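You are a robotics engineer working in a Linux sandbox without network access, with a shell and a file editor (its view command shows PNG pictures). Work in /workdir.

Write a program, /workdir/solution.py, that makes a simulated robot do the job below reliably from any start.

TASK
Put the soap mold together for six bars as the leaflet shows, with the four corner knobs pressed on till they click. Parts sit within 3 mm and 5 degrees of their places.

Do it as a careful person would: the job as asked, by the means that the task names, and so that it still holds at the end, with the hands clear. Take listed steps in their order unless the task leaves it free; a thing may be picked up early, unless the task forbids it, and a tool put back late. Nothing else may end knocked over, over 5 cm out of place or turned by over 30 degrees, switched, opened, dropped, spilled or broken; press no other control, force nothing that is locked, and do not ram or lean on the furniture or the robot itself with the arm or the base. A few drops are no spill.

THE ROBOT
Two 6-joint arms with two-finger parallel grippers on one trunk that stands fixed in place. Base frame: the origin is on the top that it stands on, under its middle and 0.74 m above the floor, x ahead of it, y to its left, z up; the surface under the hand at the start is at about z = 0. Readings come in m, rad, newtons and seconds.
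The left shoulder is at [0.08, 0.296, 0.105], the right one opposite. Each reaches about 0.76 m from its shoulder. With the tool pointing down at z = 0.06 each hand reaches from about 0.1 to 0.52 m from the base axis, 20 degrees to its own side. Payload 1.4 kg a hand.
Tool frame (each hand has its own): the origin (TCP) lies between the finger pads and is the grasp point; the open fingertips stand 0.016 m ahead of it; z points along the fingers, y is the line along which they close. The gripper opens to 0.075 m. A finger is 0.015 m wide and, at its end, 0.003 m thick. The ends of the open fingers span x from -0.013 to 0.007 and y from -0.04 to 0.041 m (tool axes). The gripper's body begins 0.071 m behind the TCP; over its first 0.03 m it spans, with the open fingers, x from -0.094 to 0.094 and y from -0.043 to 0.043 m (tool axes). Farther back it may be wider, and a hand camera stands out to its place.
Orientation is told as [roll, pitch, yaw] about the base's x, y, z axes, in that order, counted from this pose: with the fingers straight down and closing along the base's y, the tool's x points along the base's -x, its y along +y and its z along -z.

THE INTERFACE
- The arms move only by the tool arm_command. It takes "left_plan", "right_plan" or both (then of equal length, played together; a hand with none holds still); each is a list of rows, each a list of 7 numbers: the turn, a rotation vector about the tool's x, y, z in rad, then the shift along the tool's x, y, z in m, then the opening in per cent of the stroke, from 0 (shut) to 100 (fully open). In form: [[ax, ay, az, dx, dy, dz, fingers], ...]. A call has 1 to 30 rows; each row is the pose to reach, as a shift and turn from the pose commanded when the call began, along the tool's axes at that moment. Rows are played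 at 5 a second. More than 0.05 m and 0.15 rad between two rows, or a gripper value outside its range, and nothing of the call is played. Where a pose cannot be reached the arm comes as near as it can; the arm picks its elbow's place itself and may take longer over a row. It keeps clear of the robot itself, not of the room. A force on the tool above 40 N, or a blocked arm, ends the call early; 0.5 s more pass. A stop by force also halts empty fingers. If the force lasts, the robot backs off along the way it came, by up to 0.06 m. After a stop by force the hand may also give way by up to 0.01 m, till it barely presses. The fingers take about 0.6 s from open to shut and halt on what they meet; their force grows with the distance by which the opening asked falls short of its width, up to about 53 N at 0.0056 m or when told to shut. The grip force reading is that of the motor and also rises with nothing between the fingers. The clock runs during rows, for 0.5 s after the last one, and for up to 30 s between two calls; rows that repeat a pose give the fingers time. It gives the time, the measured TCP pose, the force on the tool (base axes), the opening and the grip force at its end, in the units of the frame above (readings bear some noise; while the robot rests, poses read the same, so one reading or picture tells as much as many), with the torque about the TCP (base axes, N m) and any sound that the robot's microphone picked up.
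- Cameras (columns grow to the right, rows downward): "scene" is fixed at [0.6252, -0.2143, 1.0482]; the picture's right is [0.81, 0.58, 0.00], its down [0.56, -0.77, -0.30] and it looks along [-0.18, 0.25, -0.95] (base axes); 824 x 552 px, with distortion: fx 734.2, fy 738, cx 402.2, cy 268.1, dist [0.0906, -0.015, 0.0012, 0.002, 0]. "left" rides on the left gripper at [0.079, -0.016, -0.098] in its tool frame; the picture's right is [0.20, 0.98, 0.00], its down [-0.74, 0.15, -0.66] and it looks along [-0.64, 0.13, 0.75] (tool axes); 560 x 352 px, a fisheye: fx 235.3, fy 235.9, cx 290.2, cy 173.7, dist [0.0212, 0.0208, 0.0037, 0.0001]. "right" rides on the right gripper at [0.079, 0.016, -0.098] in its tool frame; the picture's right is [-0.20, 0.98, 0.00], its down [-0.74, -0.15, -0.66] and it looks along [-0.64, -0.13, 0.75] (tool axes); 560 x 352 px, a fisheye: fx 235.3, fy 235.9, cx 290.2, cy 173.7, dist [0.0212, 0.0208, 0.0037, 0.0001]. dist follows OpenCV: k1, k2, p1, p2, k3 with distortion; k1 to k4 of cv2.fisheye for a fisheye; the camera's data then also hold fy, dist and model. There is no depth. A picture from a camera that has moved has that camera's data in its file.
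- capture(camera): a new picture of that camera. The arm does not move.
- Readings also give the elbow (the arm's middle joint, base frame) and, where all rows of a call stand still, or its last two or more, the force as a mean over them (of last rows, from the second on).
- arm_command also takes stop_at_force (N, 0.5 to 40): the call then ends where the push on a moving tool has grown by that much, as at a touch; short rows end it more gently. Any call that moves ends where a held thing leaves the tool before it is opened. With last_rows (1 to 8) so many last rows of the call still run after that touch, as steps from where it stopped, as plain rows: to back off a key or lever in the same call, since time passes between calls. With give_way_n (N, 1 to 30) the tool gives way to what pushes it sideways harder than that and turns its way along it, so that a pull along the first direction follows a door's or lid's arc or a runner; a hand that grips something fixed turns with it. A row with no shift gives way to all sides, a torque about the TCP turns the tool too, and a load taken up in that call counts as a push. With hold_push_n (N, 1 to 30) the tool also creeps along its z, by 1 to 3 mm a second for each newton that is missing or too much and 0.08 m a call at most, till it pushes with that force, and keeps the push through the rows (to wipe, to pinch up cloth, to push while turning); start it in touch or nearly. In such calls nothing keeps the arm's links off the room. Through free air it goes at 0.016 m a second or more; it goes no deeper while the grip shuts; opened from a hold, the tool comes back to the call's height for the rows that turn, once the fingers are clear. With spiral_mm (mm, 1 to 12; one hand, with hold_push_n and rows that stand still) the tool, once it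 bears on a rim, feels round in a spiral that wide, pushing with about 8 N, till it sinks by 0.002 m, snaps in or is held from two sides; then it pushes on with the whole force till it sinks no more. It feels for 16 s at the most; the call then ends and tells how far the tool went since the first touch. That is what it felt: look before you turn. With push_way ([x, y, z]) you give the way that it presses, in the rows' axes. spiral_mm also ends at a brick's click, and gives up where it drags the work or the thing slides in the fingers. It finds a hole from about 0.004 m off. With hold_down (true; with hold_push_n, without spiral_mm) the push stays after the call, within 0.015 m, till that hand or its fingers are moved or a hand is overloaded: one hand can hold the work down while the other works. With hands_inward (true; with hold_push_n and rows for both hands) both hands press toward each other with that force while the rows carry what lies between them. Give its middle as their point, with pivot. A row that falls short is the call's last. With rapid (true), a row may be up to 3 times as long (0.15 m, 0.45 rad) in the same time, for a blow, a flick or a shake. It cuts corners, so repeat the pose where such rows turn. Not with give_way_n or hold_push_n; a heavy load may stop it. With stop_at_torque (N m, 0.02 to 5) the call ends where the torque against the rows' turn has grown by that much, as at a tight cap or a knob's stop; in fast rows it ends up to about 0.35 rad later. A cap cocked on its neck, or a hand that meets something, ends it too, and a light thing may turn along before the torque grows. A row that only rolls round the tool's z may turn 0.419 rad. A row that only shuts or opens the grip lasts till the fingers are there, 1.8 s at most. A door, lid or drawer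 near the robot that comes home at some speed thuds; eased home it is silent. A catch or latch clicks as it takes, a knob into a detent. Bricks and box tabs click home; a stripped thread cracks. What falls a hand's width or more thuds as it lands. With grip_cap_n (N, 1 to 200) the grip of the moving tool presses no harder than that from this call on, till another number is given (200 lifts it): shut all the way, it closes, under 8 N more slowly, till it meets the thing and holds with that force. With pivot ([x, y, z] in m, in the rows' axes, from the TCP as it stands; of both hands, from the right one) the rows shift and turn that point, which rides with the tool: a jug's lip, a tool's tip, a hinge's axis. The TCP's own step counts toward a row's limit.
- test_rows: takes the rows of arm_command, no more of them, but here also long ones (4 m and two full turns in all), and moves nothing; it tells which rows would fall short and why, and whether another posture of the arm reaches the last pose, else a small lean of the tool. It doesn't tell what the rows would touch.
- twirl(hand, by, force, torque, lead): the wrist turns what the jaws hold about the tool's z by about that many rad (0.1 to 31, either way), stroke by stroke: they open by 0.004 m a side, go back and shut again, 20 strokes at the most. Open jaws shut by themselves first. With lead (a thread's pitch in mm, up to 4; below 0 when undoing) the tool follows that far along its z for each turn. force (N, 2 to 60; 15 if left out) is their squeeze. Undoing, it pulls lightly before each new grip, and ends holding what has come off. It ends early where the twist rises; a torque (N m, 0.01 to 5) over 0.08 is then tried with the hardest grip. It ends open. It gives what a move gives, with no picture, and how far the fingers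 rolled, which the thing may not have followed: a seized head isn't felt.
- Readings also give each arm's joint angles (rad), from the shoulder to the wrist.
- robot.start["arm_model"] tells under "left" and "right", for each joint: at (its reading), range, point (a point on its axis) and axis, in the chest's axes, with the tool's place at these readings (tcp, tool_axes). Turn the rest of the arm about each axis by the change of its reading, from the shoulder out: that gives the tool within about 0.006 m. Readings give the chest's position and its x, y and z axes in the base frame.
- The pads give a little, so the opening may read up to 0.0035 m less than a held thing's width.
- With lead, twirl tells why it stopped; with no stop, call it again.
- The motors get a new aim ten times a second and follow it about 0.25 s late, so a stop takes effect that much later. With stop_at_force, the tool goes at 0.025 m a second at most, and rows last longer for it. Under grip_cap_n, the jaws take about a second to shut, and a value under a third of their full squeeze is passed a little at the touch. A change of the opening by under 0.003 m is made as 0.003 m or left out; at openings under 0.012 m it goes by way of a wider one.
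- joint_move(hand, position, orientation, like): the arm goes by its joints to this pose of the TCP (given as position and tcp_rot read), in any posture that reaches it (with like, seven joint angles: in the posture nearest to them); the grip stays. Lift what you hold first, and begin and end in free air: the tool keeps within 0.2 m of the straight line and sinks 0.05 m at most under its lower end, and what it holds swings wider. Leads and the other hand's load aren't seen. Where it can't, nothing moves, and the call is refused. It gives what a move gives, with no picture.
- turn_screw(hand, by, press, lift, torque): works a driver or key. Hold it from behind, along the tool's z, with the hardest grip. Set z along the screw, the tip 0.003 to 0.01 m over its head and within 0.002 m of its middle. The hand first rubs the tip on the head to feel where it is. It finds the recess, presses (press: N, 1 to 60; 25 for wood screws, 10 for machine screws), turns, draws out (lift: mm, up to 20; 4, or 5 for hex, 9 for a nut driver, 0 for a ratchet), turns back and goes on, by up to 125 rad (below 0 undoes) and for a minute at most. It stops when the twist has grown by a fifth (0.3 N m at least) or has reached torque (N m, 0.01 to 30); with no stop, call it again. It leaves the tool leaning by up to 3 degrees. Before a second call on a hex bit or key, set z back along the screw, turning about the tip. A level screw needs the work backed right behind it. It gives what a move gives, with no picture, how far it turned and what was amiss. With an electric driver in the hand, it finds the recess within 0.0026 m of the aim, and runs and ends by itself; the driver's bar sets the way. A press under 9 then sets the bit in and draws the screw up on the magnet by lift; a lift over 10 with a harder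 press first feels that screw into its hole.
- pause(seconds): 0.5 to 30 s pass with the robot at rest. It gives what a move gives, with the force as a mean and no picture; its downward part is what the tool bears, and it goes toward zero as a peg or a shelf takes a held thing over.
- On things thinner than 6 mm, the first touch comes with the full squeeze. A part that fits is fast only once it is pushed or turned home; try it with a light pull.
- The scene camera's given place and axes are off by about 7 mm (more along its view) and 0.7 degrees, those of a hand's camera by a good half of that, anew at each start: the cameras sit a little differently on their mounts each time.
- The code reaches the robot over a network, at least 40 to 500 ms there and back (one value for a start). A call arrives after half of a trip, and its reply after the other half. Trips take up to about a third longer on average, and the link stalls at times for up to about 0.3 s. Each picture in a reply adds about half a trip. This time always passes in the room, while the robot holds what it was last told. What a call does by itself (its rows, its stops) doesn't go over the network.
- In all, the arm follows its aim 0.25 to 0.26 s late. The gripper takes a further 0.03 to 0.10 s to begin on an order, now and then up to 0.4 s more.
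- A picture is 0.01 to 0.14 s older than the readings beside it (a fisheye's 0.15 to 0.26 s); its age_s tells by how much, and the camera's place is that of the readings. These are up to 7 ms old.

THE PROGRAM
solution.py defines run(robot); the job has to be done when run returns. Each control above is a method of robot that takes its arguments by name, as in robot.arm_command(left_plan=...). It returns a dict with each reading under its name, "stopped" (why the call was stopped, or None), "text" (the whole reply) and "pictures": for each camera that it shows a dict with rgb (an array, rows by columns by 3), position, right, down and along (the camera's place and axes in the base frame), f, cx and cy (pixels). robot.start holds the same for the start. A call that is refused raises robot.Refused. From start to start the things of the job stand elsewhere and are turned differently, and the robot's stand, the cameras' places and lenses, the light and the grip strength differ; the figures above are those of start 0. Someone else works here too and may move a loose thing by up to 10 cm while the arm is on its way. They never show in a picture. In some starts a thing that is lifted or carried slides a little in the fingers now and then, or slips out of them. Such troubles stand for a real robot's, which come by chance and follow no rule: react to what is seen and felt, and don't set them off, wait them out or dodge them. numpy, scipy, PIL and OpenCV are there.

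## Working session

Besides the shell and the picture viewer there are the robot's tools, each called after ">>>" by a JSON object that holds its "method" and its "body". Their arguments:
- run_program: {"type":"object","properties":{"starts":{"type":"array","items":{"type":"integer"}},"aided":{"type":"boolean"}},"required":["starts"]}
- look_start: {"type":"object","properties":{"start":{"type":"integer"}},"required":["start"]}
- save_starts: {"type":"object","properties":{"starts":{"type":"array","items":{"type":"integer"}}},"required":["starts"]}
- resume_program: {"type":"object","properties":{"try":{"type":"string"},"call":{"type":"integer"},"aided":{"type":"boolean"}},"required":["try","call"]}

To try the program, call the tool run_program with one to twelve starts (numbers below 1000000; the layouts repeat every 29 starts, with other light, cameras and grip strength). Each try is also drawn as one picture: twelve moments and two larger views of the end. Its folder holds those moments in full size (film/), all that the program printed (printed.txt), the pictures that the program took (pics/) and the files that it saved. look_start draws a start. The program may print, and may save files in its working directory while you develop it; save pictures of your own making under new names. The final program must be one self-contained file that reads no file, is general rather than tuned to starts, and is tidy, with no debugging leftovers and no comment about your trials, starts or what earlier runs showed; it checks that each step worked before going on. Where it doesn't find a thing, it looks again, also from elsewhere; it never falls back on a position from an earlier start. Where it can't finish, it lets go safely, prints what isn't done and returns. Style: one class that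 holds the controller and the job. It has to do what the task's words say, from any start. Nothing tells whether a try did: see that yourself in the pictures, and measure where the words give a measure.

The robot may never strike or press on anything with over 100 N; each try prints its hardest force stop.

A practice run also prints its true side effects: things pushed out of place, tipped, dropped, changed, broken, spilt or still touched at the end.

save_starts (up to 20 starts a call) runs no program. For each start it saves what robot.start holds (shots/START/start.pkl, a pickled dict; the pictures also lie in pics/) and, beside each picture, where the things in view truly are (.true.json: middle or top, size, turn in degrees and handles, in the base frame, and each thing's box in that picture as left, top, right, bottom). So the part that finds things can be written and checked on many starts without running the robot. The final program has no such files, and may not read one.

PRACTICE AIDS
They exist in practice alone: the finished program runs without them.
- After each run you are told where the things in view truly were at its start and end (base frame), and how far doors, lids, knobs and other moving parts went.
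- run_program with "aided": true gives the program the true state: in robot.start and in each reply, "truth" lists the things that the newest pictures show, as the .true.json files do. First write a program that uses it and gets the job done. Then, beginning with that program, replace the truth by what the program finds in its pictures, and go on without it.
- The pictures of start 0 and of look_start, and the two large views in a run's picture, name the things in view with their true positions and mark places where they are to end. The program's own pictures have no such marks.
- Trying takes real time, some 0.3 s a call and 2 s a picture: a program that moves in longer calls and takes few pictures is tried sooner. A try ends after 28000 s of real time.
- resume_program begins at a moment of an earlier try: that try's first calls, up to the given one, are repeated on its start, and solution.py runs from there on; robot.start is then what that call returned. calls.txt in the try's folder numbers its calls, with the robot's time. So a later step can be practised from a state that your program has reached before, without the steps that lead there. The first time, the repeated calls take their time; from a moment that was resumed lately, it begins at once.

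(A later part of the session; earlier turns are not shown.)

```bash
cd /workdir && cat src/a_head.py
```

```text
"""Puts the six-bar soap mold together: long walls, short walls, long divider, cross dividers, corner knobs.

Everything the cameras see is matched edge by edge against a model of the parts. One Kalman filter holds the poses
of the things together with the errors of the arms and cameras, so each look also calibrates the arm that took it.
"""
from itertools import product
from types import SimpleNamespace as Data

import cv2
import numpy as np
from numpy.linalg import inv, norm
from scipy.spatial.transform import Rotation

MM, DEG = 1e-3, np.pi / 180
X, Y, Z = 0, 1, 2
EYE = np.eye(4)
SIGNS = (-1, 1)


def mesh(*ranges):
    """All combinations of the values, one a row."""
    return np.array(list(product(*ranges)), float)


def piecewise(function, rows, size=400):
    """Applies a function to many rows a few at a time, which spares memory."""
    return np.concatenate([function(rows[first:first + size]) for first in range(0, max(len(rows), 1), size)])


# ---------------------------------------------------------------- poses (all of these also take stacks of poses)

def shift(x=0., y=0., z=0.):
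    place = np.stack(np.broadcast_arrays(x, y, z), -1)
    pose = np.tile(EYE, place.shape[:-1] + (1, 1))
    pose[..., :3, 3] = place
    return pose


def spin(axis, angle):
    pose = np.tile(EYE, np.shape(angle) + (1, 1))
    i, j = (axis + 1) % 3, (axis + 2) % 3
    pose[..., i, i] = pose[..., j, j] = np.cos(angle)
    pose[..., j, i] = np.sin(angle)
    pose[..., i, j] = -pose[..., j, i]
    return pose


def planar(x, y, yaw, z=0.):
    return shift(x, y, z) @ spin(Z, yaw)


def from_vector(vector):
    """The pose that a rotation vector followed by a position stands for."""
    pose = shift(*np.moveaxis(vector[..., 3:], -1, 0))
    pose[..., :3, :3] = Rotation.from_rotvec(vector[..., :3]).as_matrix()
    return pose


def to_vector(pose):
    return np.concatenate([Rotation.from_matrix(pose[..., :3, :3]).as_rotvec(), pose[..., :3, 3]], -1)


def carry(pose, points):
    return points @ pose[..., :3, :3].swapaxes(-1, -2) + pose[..., None, :3, 3]


def yaw_of(pose):
    return np.arctan2(pose[..., 1, 0], pose[..., 0, 0])


def level(pose):
    return planar(*pose[:2, 3], yaw_of(pose))


def wrap(angle, period=2 * np.pi):
    return (angle + period / 2) % period - period / 2


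def between(start, end, share):
    """Poses on the straight way from start to end."""
    return start @ from_vector(np.multiply.outer(share, to_vector(inv(start) @ end)))


def spread(turn, move):
    """Standard deviations of a pose, from degrees about and millimetres along its axes."""
    return np.r_[np.broadcast_to(turn, 3) * DEG, np.broadcast_to(move, 3) * MM]


# ---------------------------------------------------------------- the arms

SIDE, OTHER = {'left': 1, 'right': -1}, {'left': 'right', 'right': 'left'}
FEET = np.array([(0.06, 0.3, 0), (0.06, -0.3, 0), (0, 0, 0)])
BODY = [(FEET[2] + [0.015, 0, 0], FEET[2] + [-0.13, 0, 0.6], 0.048)] + [rod for foot in FEET[:2] for rod in (
    (foot, foot + [0, 0, 0.106], 0.068), (foot + [0, -0.073, 0.031], foot + [0, 0.073, 0.031], 0.05))]
DOWN = np.diag([-1., 1., -1., 1.])
AXES = [Z, Y, Y, Y, X, Z]
LINKS = [shift(0.02), shift(z=0.264), shift(-0.06, 0, 0.245), shift(z=0.074), shift(z=0.0353), shift(0.044, 0, 0.131)]
LOWEST = np.array([-2.57, -1.53, 0.33, -1.53, -1.53, -2.05])
HIGHEST = np.array([2.57, 2.05, 3.05, 1.53, 1.53, 2.05])
STIFFNESS = np.array([80, 80, 80, 10, 10, 10])


def root_of(hand):
    return np.array([0.06, 0.3 * SIDE[hand], 0.105])


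def pointing(yaw, tilt):
    """The tool turned to a heading and tipped that far forward from straight down."""
    return spin(Z, yaw) @ spin(Y, -np.asarray(tilt)) @ DOWN


def arm_frames(hand, joints):
    """The frames of the six joints and of the tool."""
    pose, frames = shift(*root_of(hand)), []
    for index, (axis, link) in enumerate(zip(AXES, LINKS)):
        frames.append(pose @ spin(axis, joints[..., index]))
        pose = frames[-1] @ link
    return np.stack(frames + [pose], -3)


def joints_for(hand, pose):
    """Elbow-up joint angles for a tool pose; out of reach, those of the stretched arm."""
    wrist = pose[..., :3, 3] - 0.1663 * pose[..., :3, Z] - 0.044 * pose[..., :3, X] - root_of(hand)
    heading = np.arctan2(wrist[..., Y], wrist[..., X])
    turn = spin(Z, -heading) @ pose
    pitch = np.arctan2(turn[..., 0, 2], turn[..., 2, 2]) % (2 * np.pi)
    out = np.hypot(wrist[..., X], wrist[..., Y]) - 0.02 - 0.074 * np.sin(pitch)
    up = wrist[..., Z] - 0.074 * np.cos(pitch)
    upper, fore = 0.264, np.hypot(0.245, 0.06)
    bend = np.arccos(np.clip((out ** 2 + up ** 2 - upper ** 2 - fore ** 2) / (2 * upper * fore), -1, 1))
    shoulder = np.arctan2(out, up) - np.arctan2(fore * np.sin(bend), upper + fore * np.cos(bend))
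    elbow = bend + np.arctan2(0.06, 0.245)
    return np.stack([heading, shoulder, elbow, pitch - shoulder - elbow, -np.arcsin(np.clip(turn[..., 1, 2], -1, 1)),
                     np.arctan2(turn[..., 1, 0], turn[..., 1, 1])], -1)


def windup(hand, joints, point, force):
    """How far the soft joints have to be commanded beyond their place to push with a force at a point."""
    links = arm_frames(hand, joints)
    return np.cross(links[range(6), :3, AXES], point - links[:6, :3, 3]) @ force / STIFFNESS


def slack(joints):
    """How far the tightest joint is from its limit; the elbow counts half, as it straightens fast."""
    return np.minimum((joints - LOWEST) * [1, 1, 0.5, 1, 1, 1], HIGHEST - joints).min(-1)


def gripper_boxes(gap):
    """The fingers, slice by slice, and the gripper's body, in the tool frame."""
    slices = ((16, 6, -6, 3), (6, -6, -16, 6), (-6, -18, -26, 11), (-18, -30, -36, 17), (-30, -44, -48, 24),
              (-44, -60, -54, 25))
    fingers = [(far, 8, side * gap / MM / 2, side * (gap / MM / 2 + thick), back, front)
               for front, back, far, thick in slices for side in SIGNS]
    return as_boxes(fingers + [(-94, 7, -45, 45, -100, -60)])


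def arm_balls(hand, joints, gap):
    """Balls that cover an arm: their middles and radii, the fingers' first."""
    fingers = [(x, side * (gap / MM / 2 + y), z, radius) for side in SIGNS for x, y, z, radius in
               ((-5, 1.5, 13, 3.7), (5, 1.5, 13, 3.7), (-5, 2, 3, 5), (3, 2, 3, 5), (-12, 4, -10, 7), (1, 4, -10, 7),
                (-22, 7, -24, 10), (-2, 7, -24, 10), (-34, 12, -44, 15), (-8, 12, -44, 15))]
    body = [ball for side in SIGNS for ball in
            ((-90, 44 * side, -66, 14), (-72, 24 * side, -84, 28), (-20, 24 * side, -84, 28))]
    camera = [(81, -16 * SIDE[hand], -101, 22), (45, -10 * SIDE[hand], -105, 14), (-44, 0, -128, 40)]
    links = {6: fingers + body + camera, 4: [(0, 0, 0, 42)], 3: [(0, 0, 0, 42)],
             2: [(0, 0, 0, 50), (-55, 0, 60, 42), (-60, 0, 120, 36), (-60, 0, 180, 36)],
             1: [(0, 0, 130, 42), (0, 0, 195, 42)]}
    frames = arm_frames(hand, joints)
    middles = [carry(frames[..., link, :, :], np.array(balls)[:, :3] * MM) for link, balls in links.items()]
    return np.concatenate(middles, -2), np.array([ball[3] for balls in links.values() for ball in balls]) * MM


# ---------------------------------------------------------------- shapes (dimensions in millimetres)

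def as_boxes(rows):
    """Rows of (x, x, y, y, z, z) as pairs of lowest and highest corners in metres."""
    return np.sort(np.array(rows, float).reshape(-1, 3, 2), 2).swapaxes(1, 2) * MM


def along_lines(lines, step=MM):
    """Points along line segments, with the step from each to the next."""
    points, steps = [], []
    for start, end in lines:
        count = max(1, round(norm(end - start) / step))
        points.append(start + np.outer((np.arange(count) + 0.5) / count, end - start))
        steps.append(np.tile((end - start) / count, (count, 1)))
    return np.concatenate(points), np.concatenate(steps)


def solid(rows, plain=()):
    """A union of boxes with points on its edges. The plain boxes only hide and obstruct."""
    boxes, unit, lines = as_boxes(rows), np.eye(3, dtype=bool), []
    for (low, high), axis in product(boxes, range(3)):
        for pick in product((False, True), repeat=2):
            start = np.where(np.insert(pick, axis, False), high, low)
            lines.append((start, np.where(unit[axis], high, start)))
    points, steps = along_lines(lines)
    across = np.roll(steps > 0, 1, 1), np.roll(steps > 0, 2, 1)
    filled = 0
    for a, b in product(SIGNS, SIGNS):
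        probe = (points + 0.1 * MM * (a * across[0] + b * across[1]))[:, None]
        filled = filled + ((probe > boxes[:, 0]) & (probe < boxes[:, 1])).all(2).any(1)
    edge = filled % 2 == 1
    return Data(points=points[edge], steps=steps[edge], boxes=as_boxes(list(rows) + list(plain)), kind='solid')


def wireframe(lines, rows=()):
    points, steps = along_lines(np.array(lines, float).reshape(-1, 2, 3) * MM)
    return Data(points=points, steps=steps, boxes=as_boxes(rows), kind='wire')


def plate(thickness, *bands):
    """An upright plate along x, standing on z = 0, from bands (x, x, z, z) that are mirrored about its middle."""
    shape = solid([(side * x0, side * x1, -thickness / 2, thickness / 2, z0, z1)
                   for x0, x1, z0, z1 in bands for side in SIGNS])
    shape.half = shape.boxes[..., X].max()
    shape.thickness, shape.inside = thickness * MM, mesh(np.linspace(-0.8, 0.8, 25) * shape.half, [0], range(5, 46, 5))
    shape.inside[:, Z] *= MM
    return shape


def base_shape():
    rows, pins = [(-110, 110, -76, 76, 3, 22)], []
    fins = [(3.9 * side, 7.1 * side) for side in SIGNS]
    post = [(-6, 10, -6, 10)] + [(-14, -6, *fin) for fin in fins] + [(*fin, -14, -6) for fin in fins]
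    for a, b in product(SIGNS, SIGNS):
        rows += [(a * (90 + x0), a * (90 + x1), b * (56 + y0), b * (56 + y1), 22, 72.5) for x0, x1, y0, y1 in post]
        pins.append((a * 87, a * 93, b * 53, b * 59, 72.5, 83))
    return solid(rows, pins)


def leaflet_shape():
    """The leaflet's easel: the outline of its printed face, and steps that enclose it."""
    corners = [(-212, -90, 3), (212, -90, 3), (212, 62, 262), (-212, 62, 262)]
    steps = [(-212, 212, -97 + 147 * z / 265, 97, z, z + 26.5) for z in np.arange(10) * 26.5]
    return wireframe([corners[i - 1] + corners[i] for i in range(4)], steps)


def finger_shape(hand):
    """The outline of the open fingers as their own camera sees it."""
    lines = np.array([(-0.3, 37, 15.4, -51.3, 39.2, -48.8), (7.6, 40.8, 9, 7.3, 45.4, -15.2),
                      (7.8, 45.4, -15.4, 7.7, 61.5, -53.9), (-1.9, -34.5, 11.6, -42.1, -36.4, -34.4),
                      (8.8, -37.8, 7.9, 8.1, -42.2, -12.6), (8.8, -41, -12.6, 8.6, -55.4, -46.6),
                      (7.4, -57.9, -47, 7.8, -57.9, -67.1), (6.5, -14.1, -63.7, 5.7, -2.7, -63.5),
                      (-0.9, 0.6, -70.2, -0.9, 28.7, -70.2), (9.7, 36.7, 9.1, 9.6, 39.3, 9.5),
                      (9.3, -37.6, 9.7, 8.9, -34.5, 10.3)])
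    return wireframe(lines * np.tile([1, -SIDE[hand], 1], 2))


FLOOR, POST_TOP, PIN_TOP, BOARD_TOP = 22 * MM, 72.5 * MM, 83 * MM, 10 * MM
KNOB_RADIUS, KNOB_HALF = 14.5 * MM, 8.5 * MM
WIDTH, MIDDLE = 50 * MM, shift(z=25 * MM)
POSTS = np.array([(a * 90 * MM, b * 56 * MM, POST_TOP) for a, b in product(SIGNS, SIGNS)])
KNOB = Data(boxes=as_boxes([(-13.5, 13.5, -7, 7, -8.5, 8.5), (-7, 7, -13.5, 13.5, -8.5, 8.5),
                            (-11, 11, -11, 11, -8.5, 8.5)]), kind='knob', thickness=2 * KNOB_RADIUS)
KNOBS = [f'knob {index}' for index in range(4)]
PLATES = {
    'long wall': plate(6, (0, 83, 0, 35.7), (0, 26.35, 35.7, 50), (31.65, 83, 35.7, 50)),
    'short wall': plate(6, (0, 49, 0, 35.7), (2.65, 49, 35.7, 50)),
    'long divider': plate(4, (0, 86.3, 0, 24.6), (0, 26.4, 24.6, 50), (31.6, 86.3, 24.6, 50), (86.3, 93, 36.3, 50)),
    'cross divider': plate(4, (2.65, 52.15, 0, 25.8), (0, 52.15, 25.8, 50), (52.15, 59, 36.3, 50), (0, 16.8, 50, 70))}
STANDS = {
    'long board': [(kind, planar(0, y * MM, 0, BOARD_TOP)) for kind, y in
                   (('long wall', -65), ('long wall', 5), ('long divider', 75))],
    'short board': [(kind, planar(x * MM, 45 * MM, 90 * DEG, BOARD_TOP)) for kind, x in
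                    (('short wall', -72), ('short wall', -20), ('cross divider', 32), ('cross divider', 84))]}
SEATS = {
    'long wall': [planar(0, side * 56 * MM, 0, FLOOR) for side in SIGNS],
    'short wall': [planar(side * 90 * MM, 0, 90 * DEG, FLOOR) for side in SIGNS],
    'long divider': [planar(0, 0, 0, FLOOR)],
    'cross divider': [planar(side * 29 * MM, 0, 90 * DEG, FLOOR) for side in SIGNS],
    'knob': [shift(*post + [0, 0, KNOB_HALF]) for post in POSTS]}


def clips_of(part):
    """The board that a plate comes on, and its pose there."""
    board = 'long board' if part.startswith('long') else 'short board'
    return board, STANDS[board][int(part[-1])][1]


def board_shape(name):
    """A parts board with the clips that its plates stand in."""
    rows = [(-115, 115, -120, 120, 0, 10)]
    for (kind, stand), a, b in product(STANDS[name], SIGNS, SIGNS):
        half = PLATES[kind].thickness / MM / 2
        clip = np.array([(a * 27.4, b * (half + 1.4), 0), (a * 42.6, b * (half + 7.2), 14)])
        rows.append((carry(stand, clip * MM) / MM).T.round(3).ravel())
    return solid(rows)


def knob_outline(eye):
    """Points on the edges of a knob that is seen from the eye, with their steps."""
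    angles = np.linspace(0, 2 * np.pi, 90, endpoint=False)
    outward = np.c_[np.cos(angles), np.sin(angles), 0 * angles]
    radius, half = KNOB_RADIUS - 0.3 * MM, KNOB_HALF - 0.4 * MM  # its rims are rounded
    near = outward @ eye > radius
    points, steps = [], []
    for side in SIGNS:
        rim = outward[near | (side * eye[Z] > half)]
        points.append(radius * rim + [0, 0, side * half])
        steps.append(np.cross([0, 0, MM], rim))
    for flank in radius * outward[near != np.roll(near, 1)]:
        more = along_lines([(flank - [0, 0, half], flank + [0, 0, half])])
        points.append(more[0])
        steps.append(more[1])
    return np.concatenate(points), np.concatenate(steps)


def knob_height(tilt):
    """How high a knob's middle is over what it rests on."""
    return KNOB_RADIUS * abs(np.sin(tilt)) + KNOB_HALF * abs(np.cos(tilt))


def hidden(points, eye, boxes, skin=0.2 * MM):
    """Which of the points the boxes hide from the eye."""
    def crossed(ends, boxes):
        ray = (eye - ends)[:, None] + 1e-12
        a, b = (boxes[:, 0] + skin - ends[:, None]) / ray, (boxes[:, 1] - skin - ends[:, None]) / ray
        enter, leave = np.minimum(a, b).max(2), np.maximum(a, b).min(2)
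        return ((enter < leave) & (leave > 0) & (enter < 1)).any(1)

    suspect = crossed(points, np.array([[boxes[:, 0].min(0), boxes[:, 1].max(0)]]))
    suspect[suspect] = crossed(points[suspect], boxes)
    return suspect


def eclipsed(points, eye, middles, radii):
    """Which of the points some balls hide from the eye, or nearly so."""
    rays, ends = points - eye, middles - eye
    share = np.clip(rays @ ends.T / (rays ** 2).sum(1)[:, None], 0, 1)
    return (norm(share[..., None] * rays[:, None] - ends, axis=2) < radii + 8 * MM).any(1)


def distance_to(boxes, points):
    """Signed distance from each point to the nearest box."""
    beyond = np.maximum(boxes[:, 0] - points[..., None, :], points[..., None, :] - boxes[:, 1])
    return (norm(np.maximum(beyond, 0), axis=-1) + np.minimum(beyond.max(-1), 0)).min(-1)


def distance_to_rod(points, start, end):
    share = np.clip((points - start) @ (end - start) / norm(end - start) ** 2, 0, 1)
    return norm(points - start - share[..., None] * (end - start), axis=-1)


# ---------------------------------------------------------------- pictures

def camera_pose(shot):
    pose = shift(*shot['position'])
    pose[:3, :3] = Rotation.from_matrix(np.c_[shot['right'], shot['down'], shot['along']]).as_matrix()
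    return pose


def develop(camera, shot):
    """A picture with its lens data and a smoothed copy in which dark and bright edges weigh more alike."""
    rgb = np.asarray(shot['rgb'], np.float32)
    return Data(camera=camera, lens=shot, rgb=rgb, size=np.array(rgb.shape[1::-1]), wanted=True, gaps=None, odds={},
                smooth=cv2.GaussianBlur(rgb, (0, 0), 0.7))


def project(picture, points):
    """Pixels of points that are given in the camera's frame."""
    lens = picture.lens
    k = lens['dist']
    x, y, z = np.moveaxis(points, -1, 0)
    if lens['model'] == 'fisheye':
        radius = np.hypot(x, y) + 1e-9
        angle = np.arctan2(radius, z)
        square = np.minimum(angle * angle, 2.5)
        scale = angle * (1 + square * (k[0] + square * (k[1] + square * (k[2] + square * k[3])))) / radius
        u, v = x * scale, y * scale
    else:
        x, y = x / np.maximum(z, 1e-3), y / np.maximum(z, 1e-3)
        square = np.minimum(x * x + y * y, 1.5)
        scale = 1 + square * (k[0] + square * (k[1] + square * k[4]))
        u = x * scale + 2 * k[2] * x * y + k[3] * (square + 2 * x * x)
        v = y * scale + k[2] * (square + 2 * y * y) + 2 * k[3] * x * y
    return np.stack([lens['f'] * u + lens['cx'], lens['fy'] * v + lens['cy']], -1)


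def in_view(picture, pixels):
    inside = ((pixels > 2) & (pixels < picture.size - 3)).all(-1)
    if picture.lens['model'] == 'fisheye':
        inside &= norm(pixels - [picture.lens['cx'], picture.lens['cy']], axis=-1) < 1.15 * picture.lens['f']
    return inside


def sample(image, pixels, how=cv2.INTER_LINEAR):
    return cv2.remap(image, pixels.astype(np.float32), None, how, borderMode=cv2.BORDER_REPLICATE)


def nearest_edges(picture, pixels, normals, reach):
    """For each pixel, how far along its normal the best edge lies, and how clear that edge is (0 to 1)."""
    offsets = np.arange(-reach - 1, reach + 1.01, 0.5)
    line = pixels[:, None] + offsets[:, None] * normals[:, None]
    tangent = normals[:, None, ::-1] * [1, -1]
    profile = sum(sample(picture.smooth, line + side * tangent, cv2.INTER_CUBIC) for side in (-1, 0, 1)) / 3
    slope = np.sqrt(((profile[:, 2:] - profile[:, :-2]) ** 2).mean(2))
    before, peak, after, offsets = slope[:, :-2], slope[:, 1:-1], slope[:, 2:], offsets[2:-2]
    merit = np.where((peak > before) & (peak >= after), np.sqrt(peak), 0) * np.exp(-(offsets / reach) ** 2 / 0.72)
    best = np.arange(len(pixels)), merit.argmax(1)
    fine = 0.25 * (before - after)[best] / np.minimum((before - 2 * peak + after)[best], -1e-6)
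    clear = np.clip((peak[best] - 1) / 5, 0, 1) * (merit[best] > 0)
    return offsets[best[1]] + np.clip(fine, -0.5, 0.5), clear


def edge_gaps(picture):
    """For eight directions of the normal, each pixel's distance to the next wanted edge of about that direction."""
    if picture.gaps is None:
        image = cv2.GaussianBlur(picture.smooth, (0, 0), 0.8)
        dx, dy = cv2.Sobel(image, -1, 1, 0), cv2.Sobel(image, -1, 0, 1)
        edges = (cv2.Canny(dx.astype(np.int16), dy.astype(np.int16), 14, 32, L2gradient=True) > 0) & picture.wanted
        angle = np.arctan2(2 * (dx * dy).sum(2), (dx * dx - dy * dy).sum(2)) / 2
        picture.gaps = np.stack([
            cv2.distanceTransform(np.uint8(~edges | (abs(wrap(angle - k * np.pi / 8, np.pi)) > 0.36)), cv2.DIST_L2, 3)
            for k in range(8)])
    return picture.gaps


def edge_odds(picture, blur, pixels, normals):
    """How much nearer than usual some pixels are to an edge that has about their normal."""
    if blur not in picture.odds:
        near = np.exp(-0.5 * (np.minimum(edge_gaps(picture), 50) / blur) ** 2)
        picture.odds[blur] = np.float16(near - 0.7 * np.stack([cv2.blur(layer, (41, 41)) for layer in near]))
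    sector = np.int32(np.round(np.arctan2(normals[..., 1], normals[..., 0]) * 8 / np.pi)) % 8
    column, row = np.moveaxis(np.int32(np.clip(pixels + 0.5, 0, picture.size - 1)), -1, 0)
    return np.float32(picture.odds[blur][sector, row, column]) * in_view(picture, pixels)


def changed(picture, before):
    """Where a picture differs from an earlier one of the same view."""
    change = cv2.GaussianBlur(abs(picture.smooth - before.smooth).max(2), (0, 0), 1.5)
    return change > 2 * np.median(change) + 5


def plate_support(picture, shape, views, blur):
    """How well a picture's edges bear out the outline of a plate's face, for many poses of it before the camera."""
    face, views = np.flatnonzero(shape.points[:, Y] > 0.499 * shape.thickness)[::5], np.float32(views)
    pixels, ahead = (project(picture, carry(views, np.float32(shape.points[face] + step)))
                     for step in (0, shape.steps[face]))
    normals = (ahead - pixels)[..., ::-1] * [-1, 1]
    lengths = norm(normals, axis=-1) + 1e-9
    facing = abs((views[:, :3, Y] * views[:, :3, 3]).sum(1)) / norm(views[:, :3, 3], axis=1)
    return (edge_odds(picture, blur, pixels, normals) * lengths).mean(1) / lengths.max(1) * np.minimum(0.7 + facing, 1)


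def colour_cues(rgb, table):
    """How much each pixel looks like the boards' wood, the walls' green, white plastic or print, and how dark."""
    red, green, blue = np.moveaxis(np.float32(rgb / table), -1, 0) + 0.05
    grey = np.minimum(green, 1.15 * blue)
    paper = cv2.morphologyEx(grey, cv2.MORPH_CLOSE, np.ones((9, 9)))
    return {'wood': np.clip(np.minimum(red - blue, 4 * (red - green) + 0.2) / red / 0.4, 0, 1),
            'green': np.clip((green - np.maximum(red, blue)) / green / 0.12, 0, 1),
            'white': np.clip(np.log(np.minimum(red, grey)), -0.1, 0.5),
            'print': np.clip((paper - grey) / paper / 0.15 - 0.3, 0, 1) * np.clip((paper - 0.95) / 0.15, 0, 1),
            'dark': -np.log(np.maximum(red, np.maximum(green, blue)))}


def rim_pattern(cue, height, half_x, half_y, width=0.015):
    """Patches (cue, height, x, y, half sizes, weight) that favour a rectangle which has the cue and ends there."""
    return [patch for side, out in product(SIGNS, SIGNS) for patch in (
        (cue, height, side * (half_x + out * width / 2), 0, width / 2, half_y, -out / 4),
        (cue, height, 0, side * (half_y + out * width / 2), half_x, width / 2, -out / 4))]


def board_pattern(name):
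    walls = [(stand[:2, 3], abs(stand[:2, X]) * PLATES[kind].half + 0.006) for kind, stand in STANDS[name]
             if 'wall' in kind]
    return rim_pattern('wood', BOARD_TOP, 0.115, 0.12) + [('green', 0.045, *at, *half, 0.3) for at, half in walls]


PATTERNS = {
    'base': rim_pattern('white', FLOOR, 0.11, 0.076) + [('print', FLOOR, 0, 0, 0.12, 0.09, -0.5)],
    'long board': board_pattern('long board'),
    'short board': board_pattern('short board'),
    'leaflet': [('white', 0, 0, -0.09 - out * 0.01, 0.21, 0.01, -out) for out in SIGNS]
    + [('print', 0, 0, -0.135, 0.21, 0.04, -3)]
    + [patch for z in (0.03, 0.06, 0.09, 0.15, 0.2) for patch in (
        ('print', z, 0, 0.555 * z - 0.097, 0.2, 0.016, 1), ('print', z, -0.24, 0.555 * z - 0.097, 0.025, 0.016, -0.2),
        ('print', z, 0.24, 0.555 * z - 0.097, 0.025, 0.016, -0.2))]}
SHAPES = {'base': base_shape(), 'long board': board_shape('long board'), 'short board': board_shape('short board'),
          'leaflet': leaflet_shape()}
PLAY, TOOL_PLAY = np.full(6, 0.3 * DEG), spread(0.1, 0.8)
IN_CLIPS = spread((1.5, 0.1, 0.5), (1.5, 0.6, 0.1))
GRIPPED = spread((0.8, 0.4, 0.8), (0.8, 1, 0.8))
SLIPPED, SLID = spread((2, 5, 2), (4, 1, 4)), spread((1, 12, 1), (12, 0.5, 15))
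IN_HAND, CREEP = spread((0.2, 0.05, 0.2), 0.2), spread((0, 0, 0.1), (0.2, 0.2, 0))
GOOD_FIT, SURE_FIT = 0.45, 0.6

# ---------------------------------------------------------------- grips

TILTS = np.arange(25, 56, 5) * DEG
GRIP_AT = {'long wall': -0.048, 'short wall': -0.016, 'long divider': -0.05, 'cross divider': -0.03}
EDGE_AT = {'long wall': (0.012, 0.068), 'short wall': (0.026, 0.037), 'long divider': (0.012, 0.07),
           'cross divider': (0.041,)}
HALF_TURNS = spin(Z, np.array([0, np.pi]))
HOVER = 0.075
COMFORT = 0.2
PRESS_TILTS = np.arange(10, 36, 5) * DEG
KNOB_TILTS = np.arange(-35, 46, 5) * DEG
ANY_TILTS = np.arange(-130, 131, 10) * DEG
HEADINGS = np.arange(0, 360, 15) * DEG
KNOB_GAP, TIGHT_GAP, EDGE_GAP, FACE_GAP = 0.046, 0.037, 0.066, 0.026
SPARE = 0.026
LEAN = 11 * DEG
FETCH_ZONE = as_boxes([(-115, 190, -110, 110, 0, 10), (-115, 115, -120, 120, 0, 10)])
SHELF, CORNER = 0.6, np.array([1.1, 0.42, 0])
FOLDED, PEERING = (-0.55, 1.4, 1.35, 0, 0), (-0.3, 1.76, 1.41, 0, 0)


def plate_grips(kind):
    """Tool poses in a plate's frame, by end and tilt. From there the hand camera sees along the plate."""
    return HALF_TURNS[:, None] @ shift(GRIP_AT[kind], 0, 0.042) @ pointing(0, TILTS)


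def loose_grips(kind):
    """All tool poses in a plate's frame that may pick it up: by its faces from top or foot, or by its long edges."""
    shape = PLATES[kind]
    places = [side * x for x in EDGE_AT[kind] + (GRIP_AT[kind],) for side in SIGNS]
    x, roll, tilt = mesh(places, np.arange(4) * np.pi / 2, np.arange(-35, 56, 10) * DEG).T
    by_faces = abs(np.cos(roll)) > 0.5
    depth = np.where(by_faces, 17 * MM, -shape.thickness / 2 - 2 * MM)
    tips = shift(4 * MM * np.sign(-tilt), 0, -16 * MM) * ~by_faces[:, None, None] + EYE * by_faces[:, None, None]
    grips = MIDDLE @ spin(X, roll) @ shift(x, 0, depth) @ pointing(0, tilt) @ tips
    return np.concatenate(HALF_TURNS[:, None] @ grips)


def by_edges(grip):
    """Whether the fingers close on a plate's edges."""
    return abs(grip[..., Z, Y]) > 0.7


def well_held(kind, grips):
    """Whether tool poses in a plate's frame are near enough to the usual grips to put it into the mold."""
    off = inv(plate_grips(kind).reshape(-1, 4, 4)) @ grips[..., None, :, :]
    aligned = (off[..., Z, Z] > np.cos(8 * DEG)) & (off[..., X, X] > 0)
    return (aligned & (norm(off[..., :3, 3], axis=-1) < 0.014)).any(-1)


def heading_to(hand, places):
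    away = places - root_of(hand)
    return np.arctan2(away[..., Y], away[..., X])


def pinching(places, headings, tilts, depth=3 * MM):
    """Tool poses that have the middle of a knob that deep between the fingertips."""
    return shift(*np.moveaxis(places, -1, 0)) @ pointing(headings, tilts) @ shift(-2 * MM, 0, depth - 16 * MM)


def backed(tools, distance):
    """Tool poses drawn back by about a distance, half along the fingers and half upward in their plane."""
    return tools @ shift(distance / 2 * tools[..., Z, X], 0, distance / 2 * (tools[..., Z, Z] - 1))


def rim_of(name):
    """Points round the foot of the base or of a board."""
    low, high = SHAPES[name].boxes[0]
    corners = np.array([(low[X], low[Y]), (high[X], low[Y]), (high[X], high[Y]), (low[X], high[Y])])
    corners = np.c_[corners, np.full(4, 0.008)]
    return np.r_[corners, along_lines(zip(corners, np.roll(corners, 1, 0)), 0.025)[0]]


def pushed(board, length, turn, steps=8):
    """Where a board slides, step by step, when it is pushed at its back and steered round by a turn at first."""
    poses, step = [board], length / steps
    for turned in np.diff(np.clip(turn, *np.outer(SIGNS, 6 * step * np.arange(steps + 1)))):
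        poses.append(poses[-1] @ planar(step, step * turned / 2, turned))
    return np.array(poses)


def towed(base, post, moves, steps=8):
    """Where the base slides, step by step, while a post is moved straight: by (x, y, sense of the grip's twist)."""
    grip, yaw, poses = carry(base, post[None])[:, :2], np.full(len(moves), yaw_of(base)), []
    step = moves[:, :2] / steps
    for _ in range(steps):
        lever = spin(Z, yaw)[:, :2, :2] @ post[:2]
        trail = (lever[:, X] * step[:, Y] - lever[:, Y] * step[:, X]) / (0.13 ** 2 + post[:2] @ post[:2])
        yaw, grip = yaw + 1.1 * trail + 1.54 * moves[:, 2] * norm(step, axis=1), grip + step
        poses.append(planar(*grip.T, yaw) @ shift(-post[X], -post[Y]))
    return np.stack(poses, 1)
```

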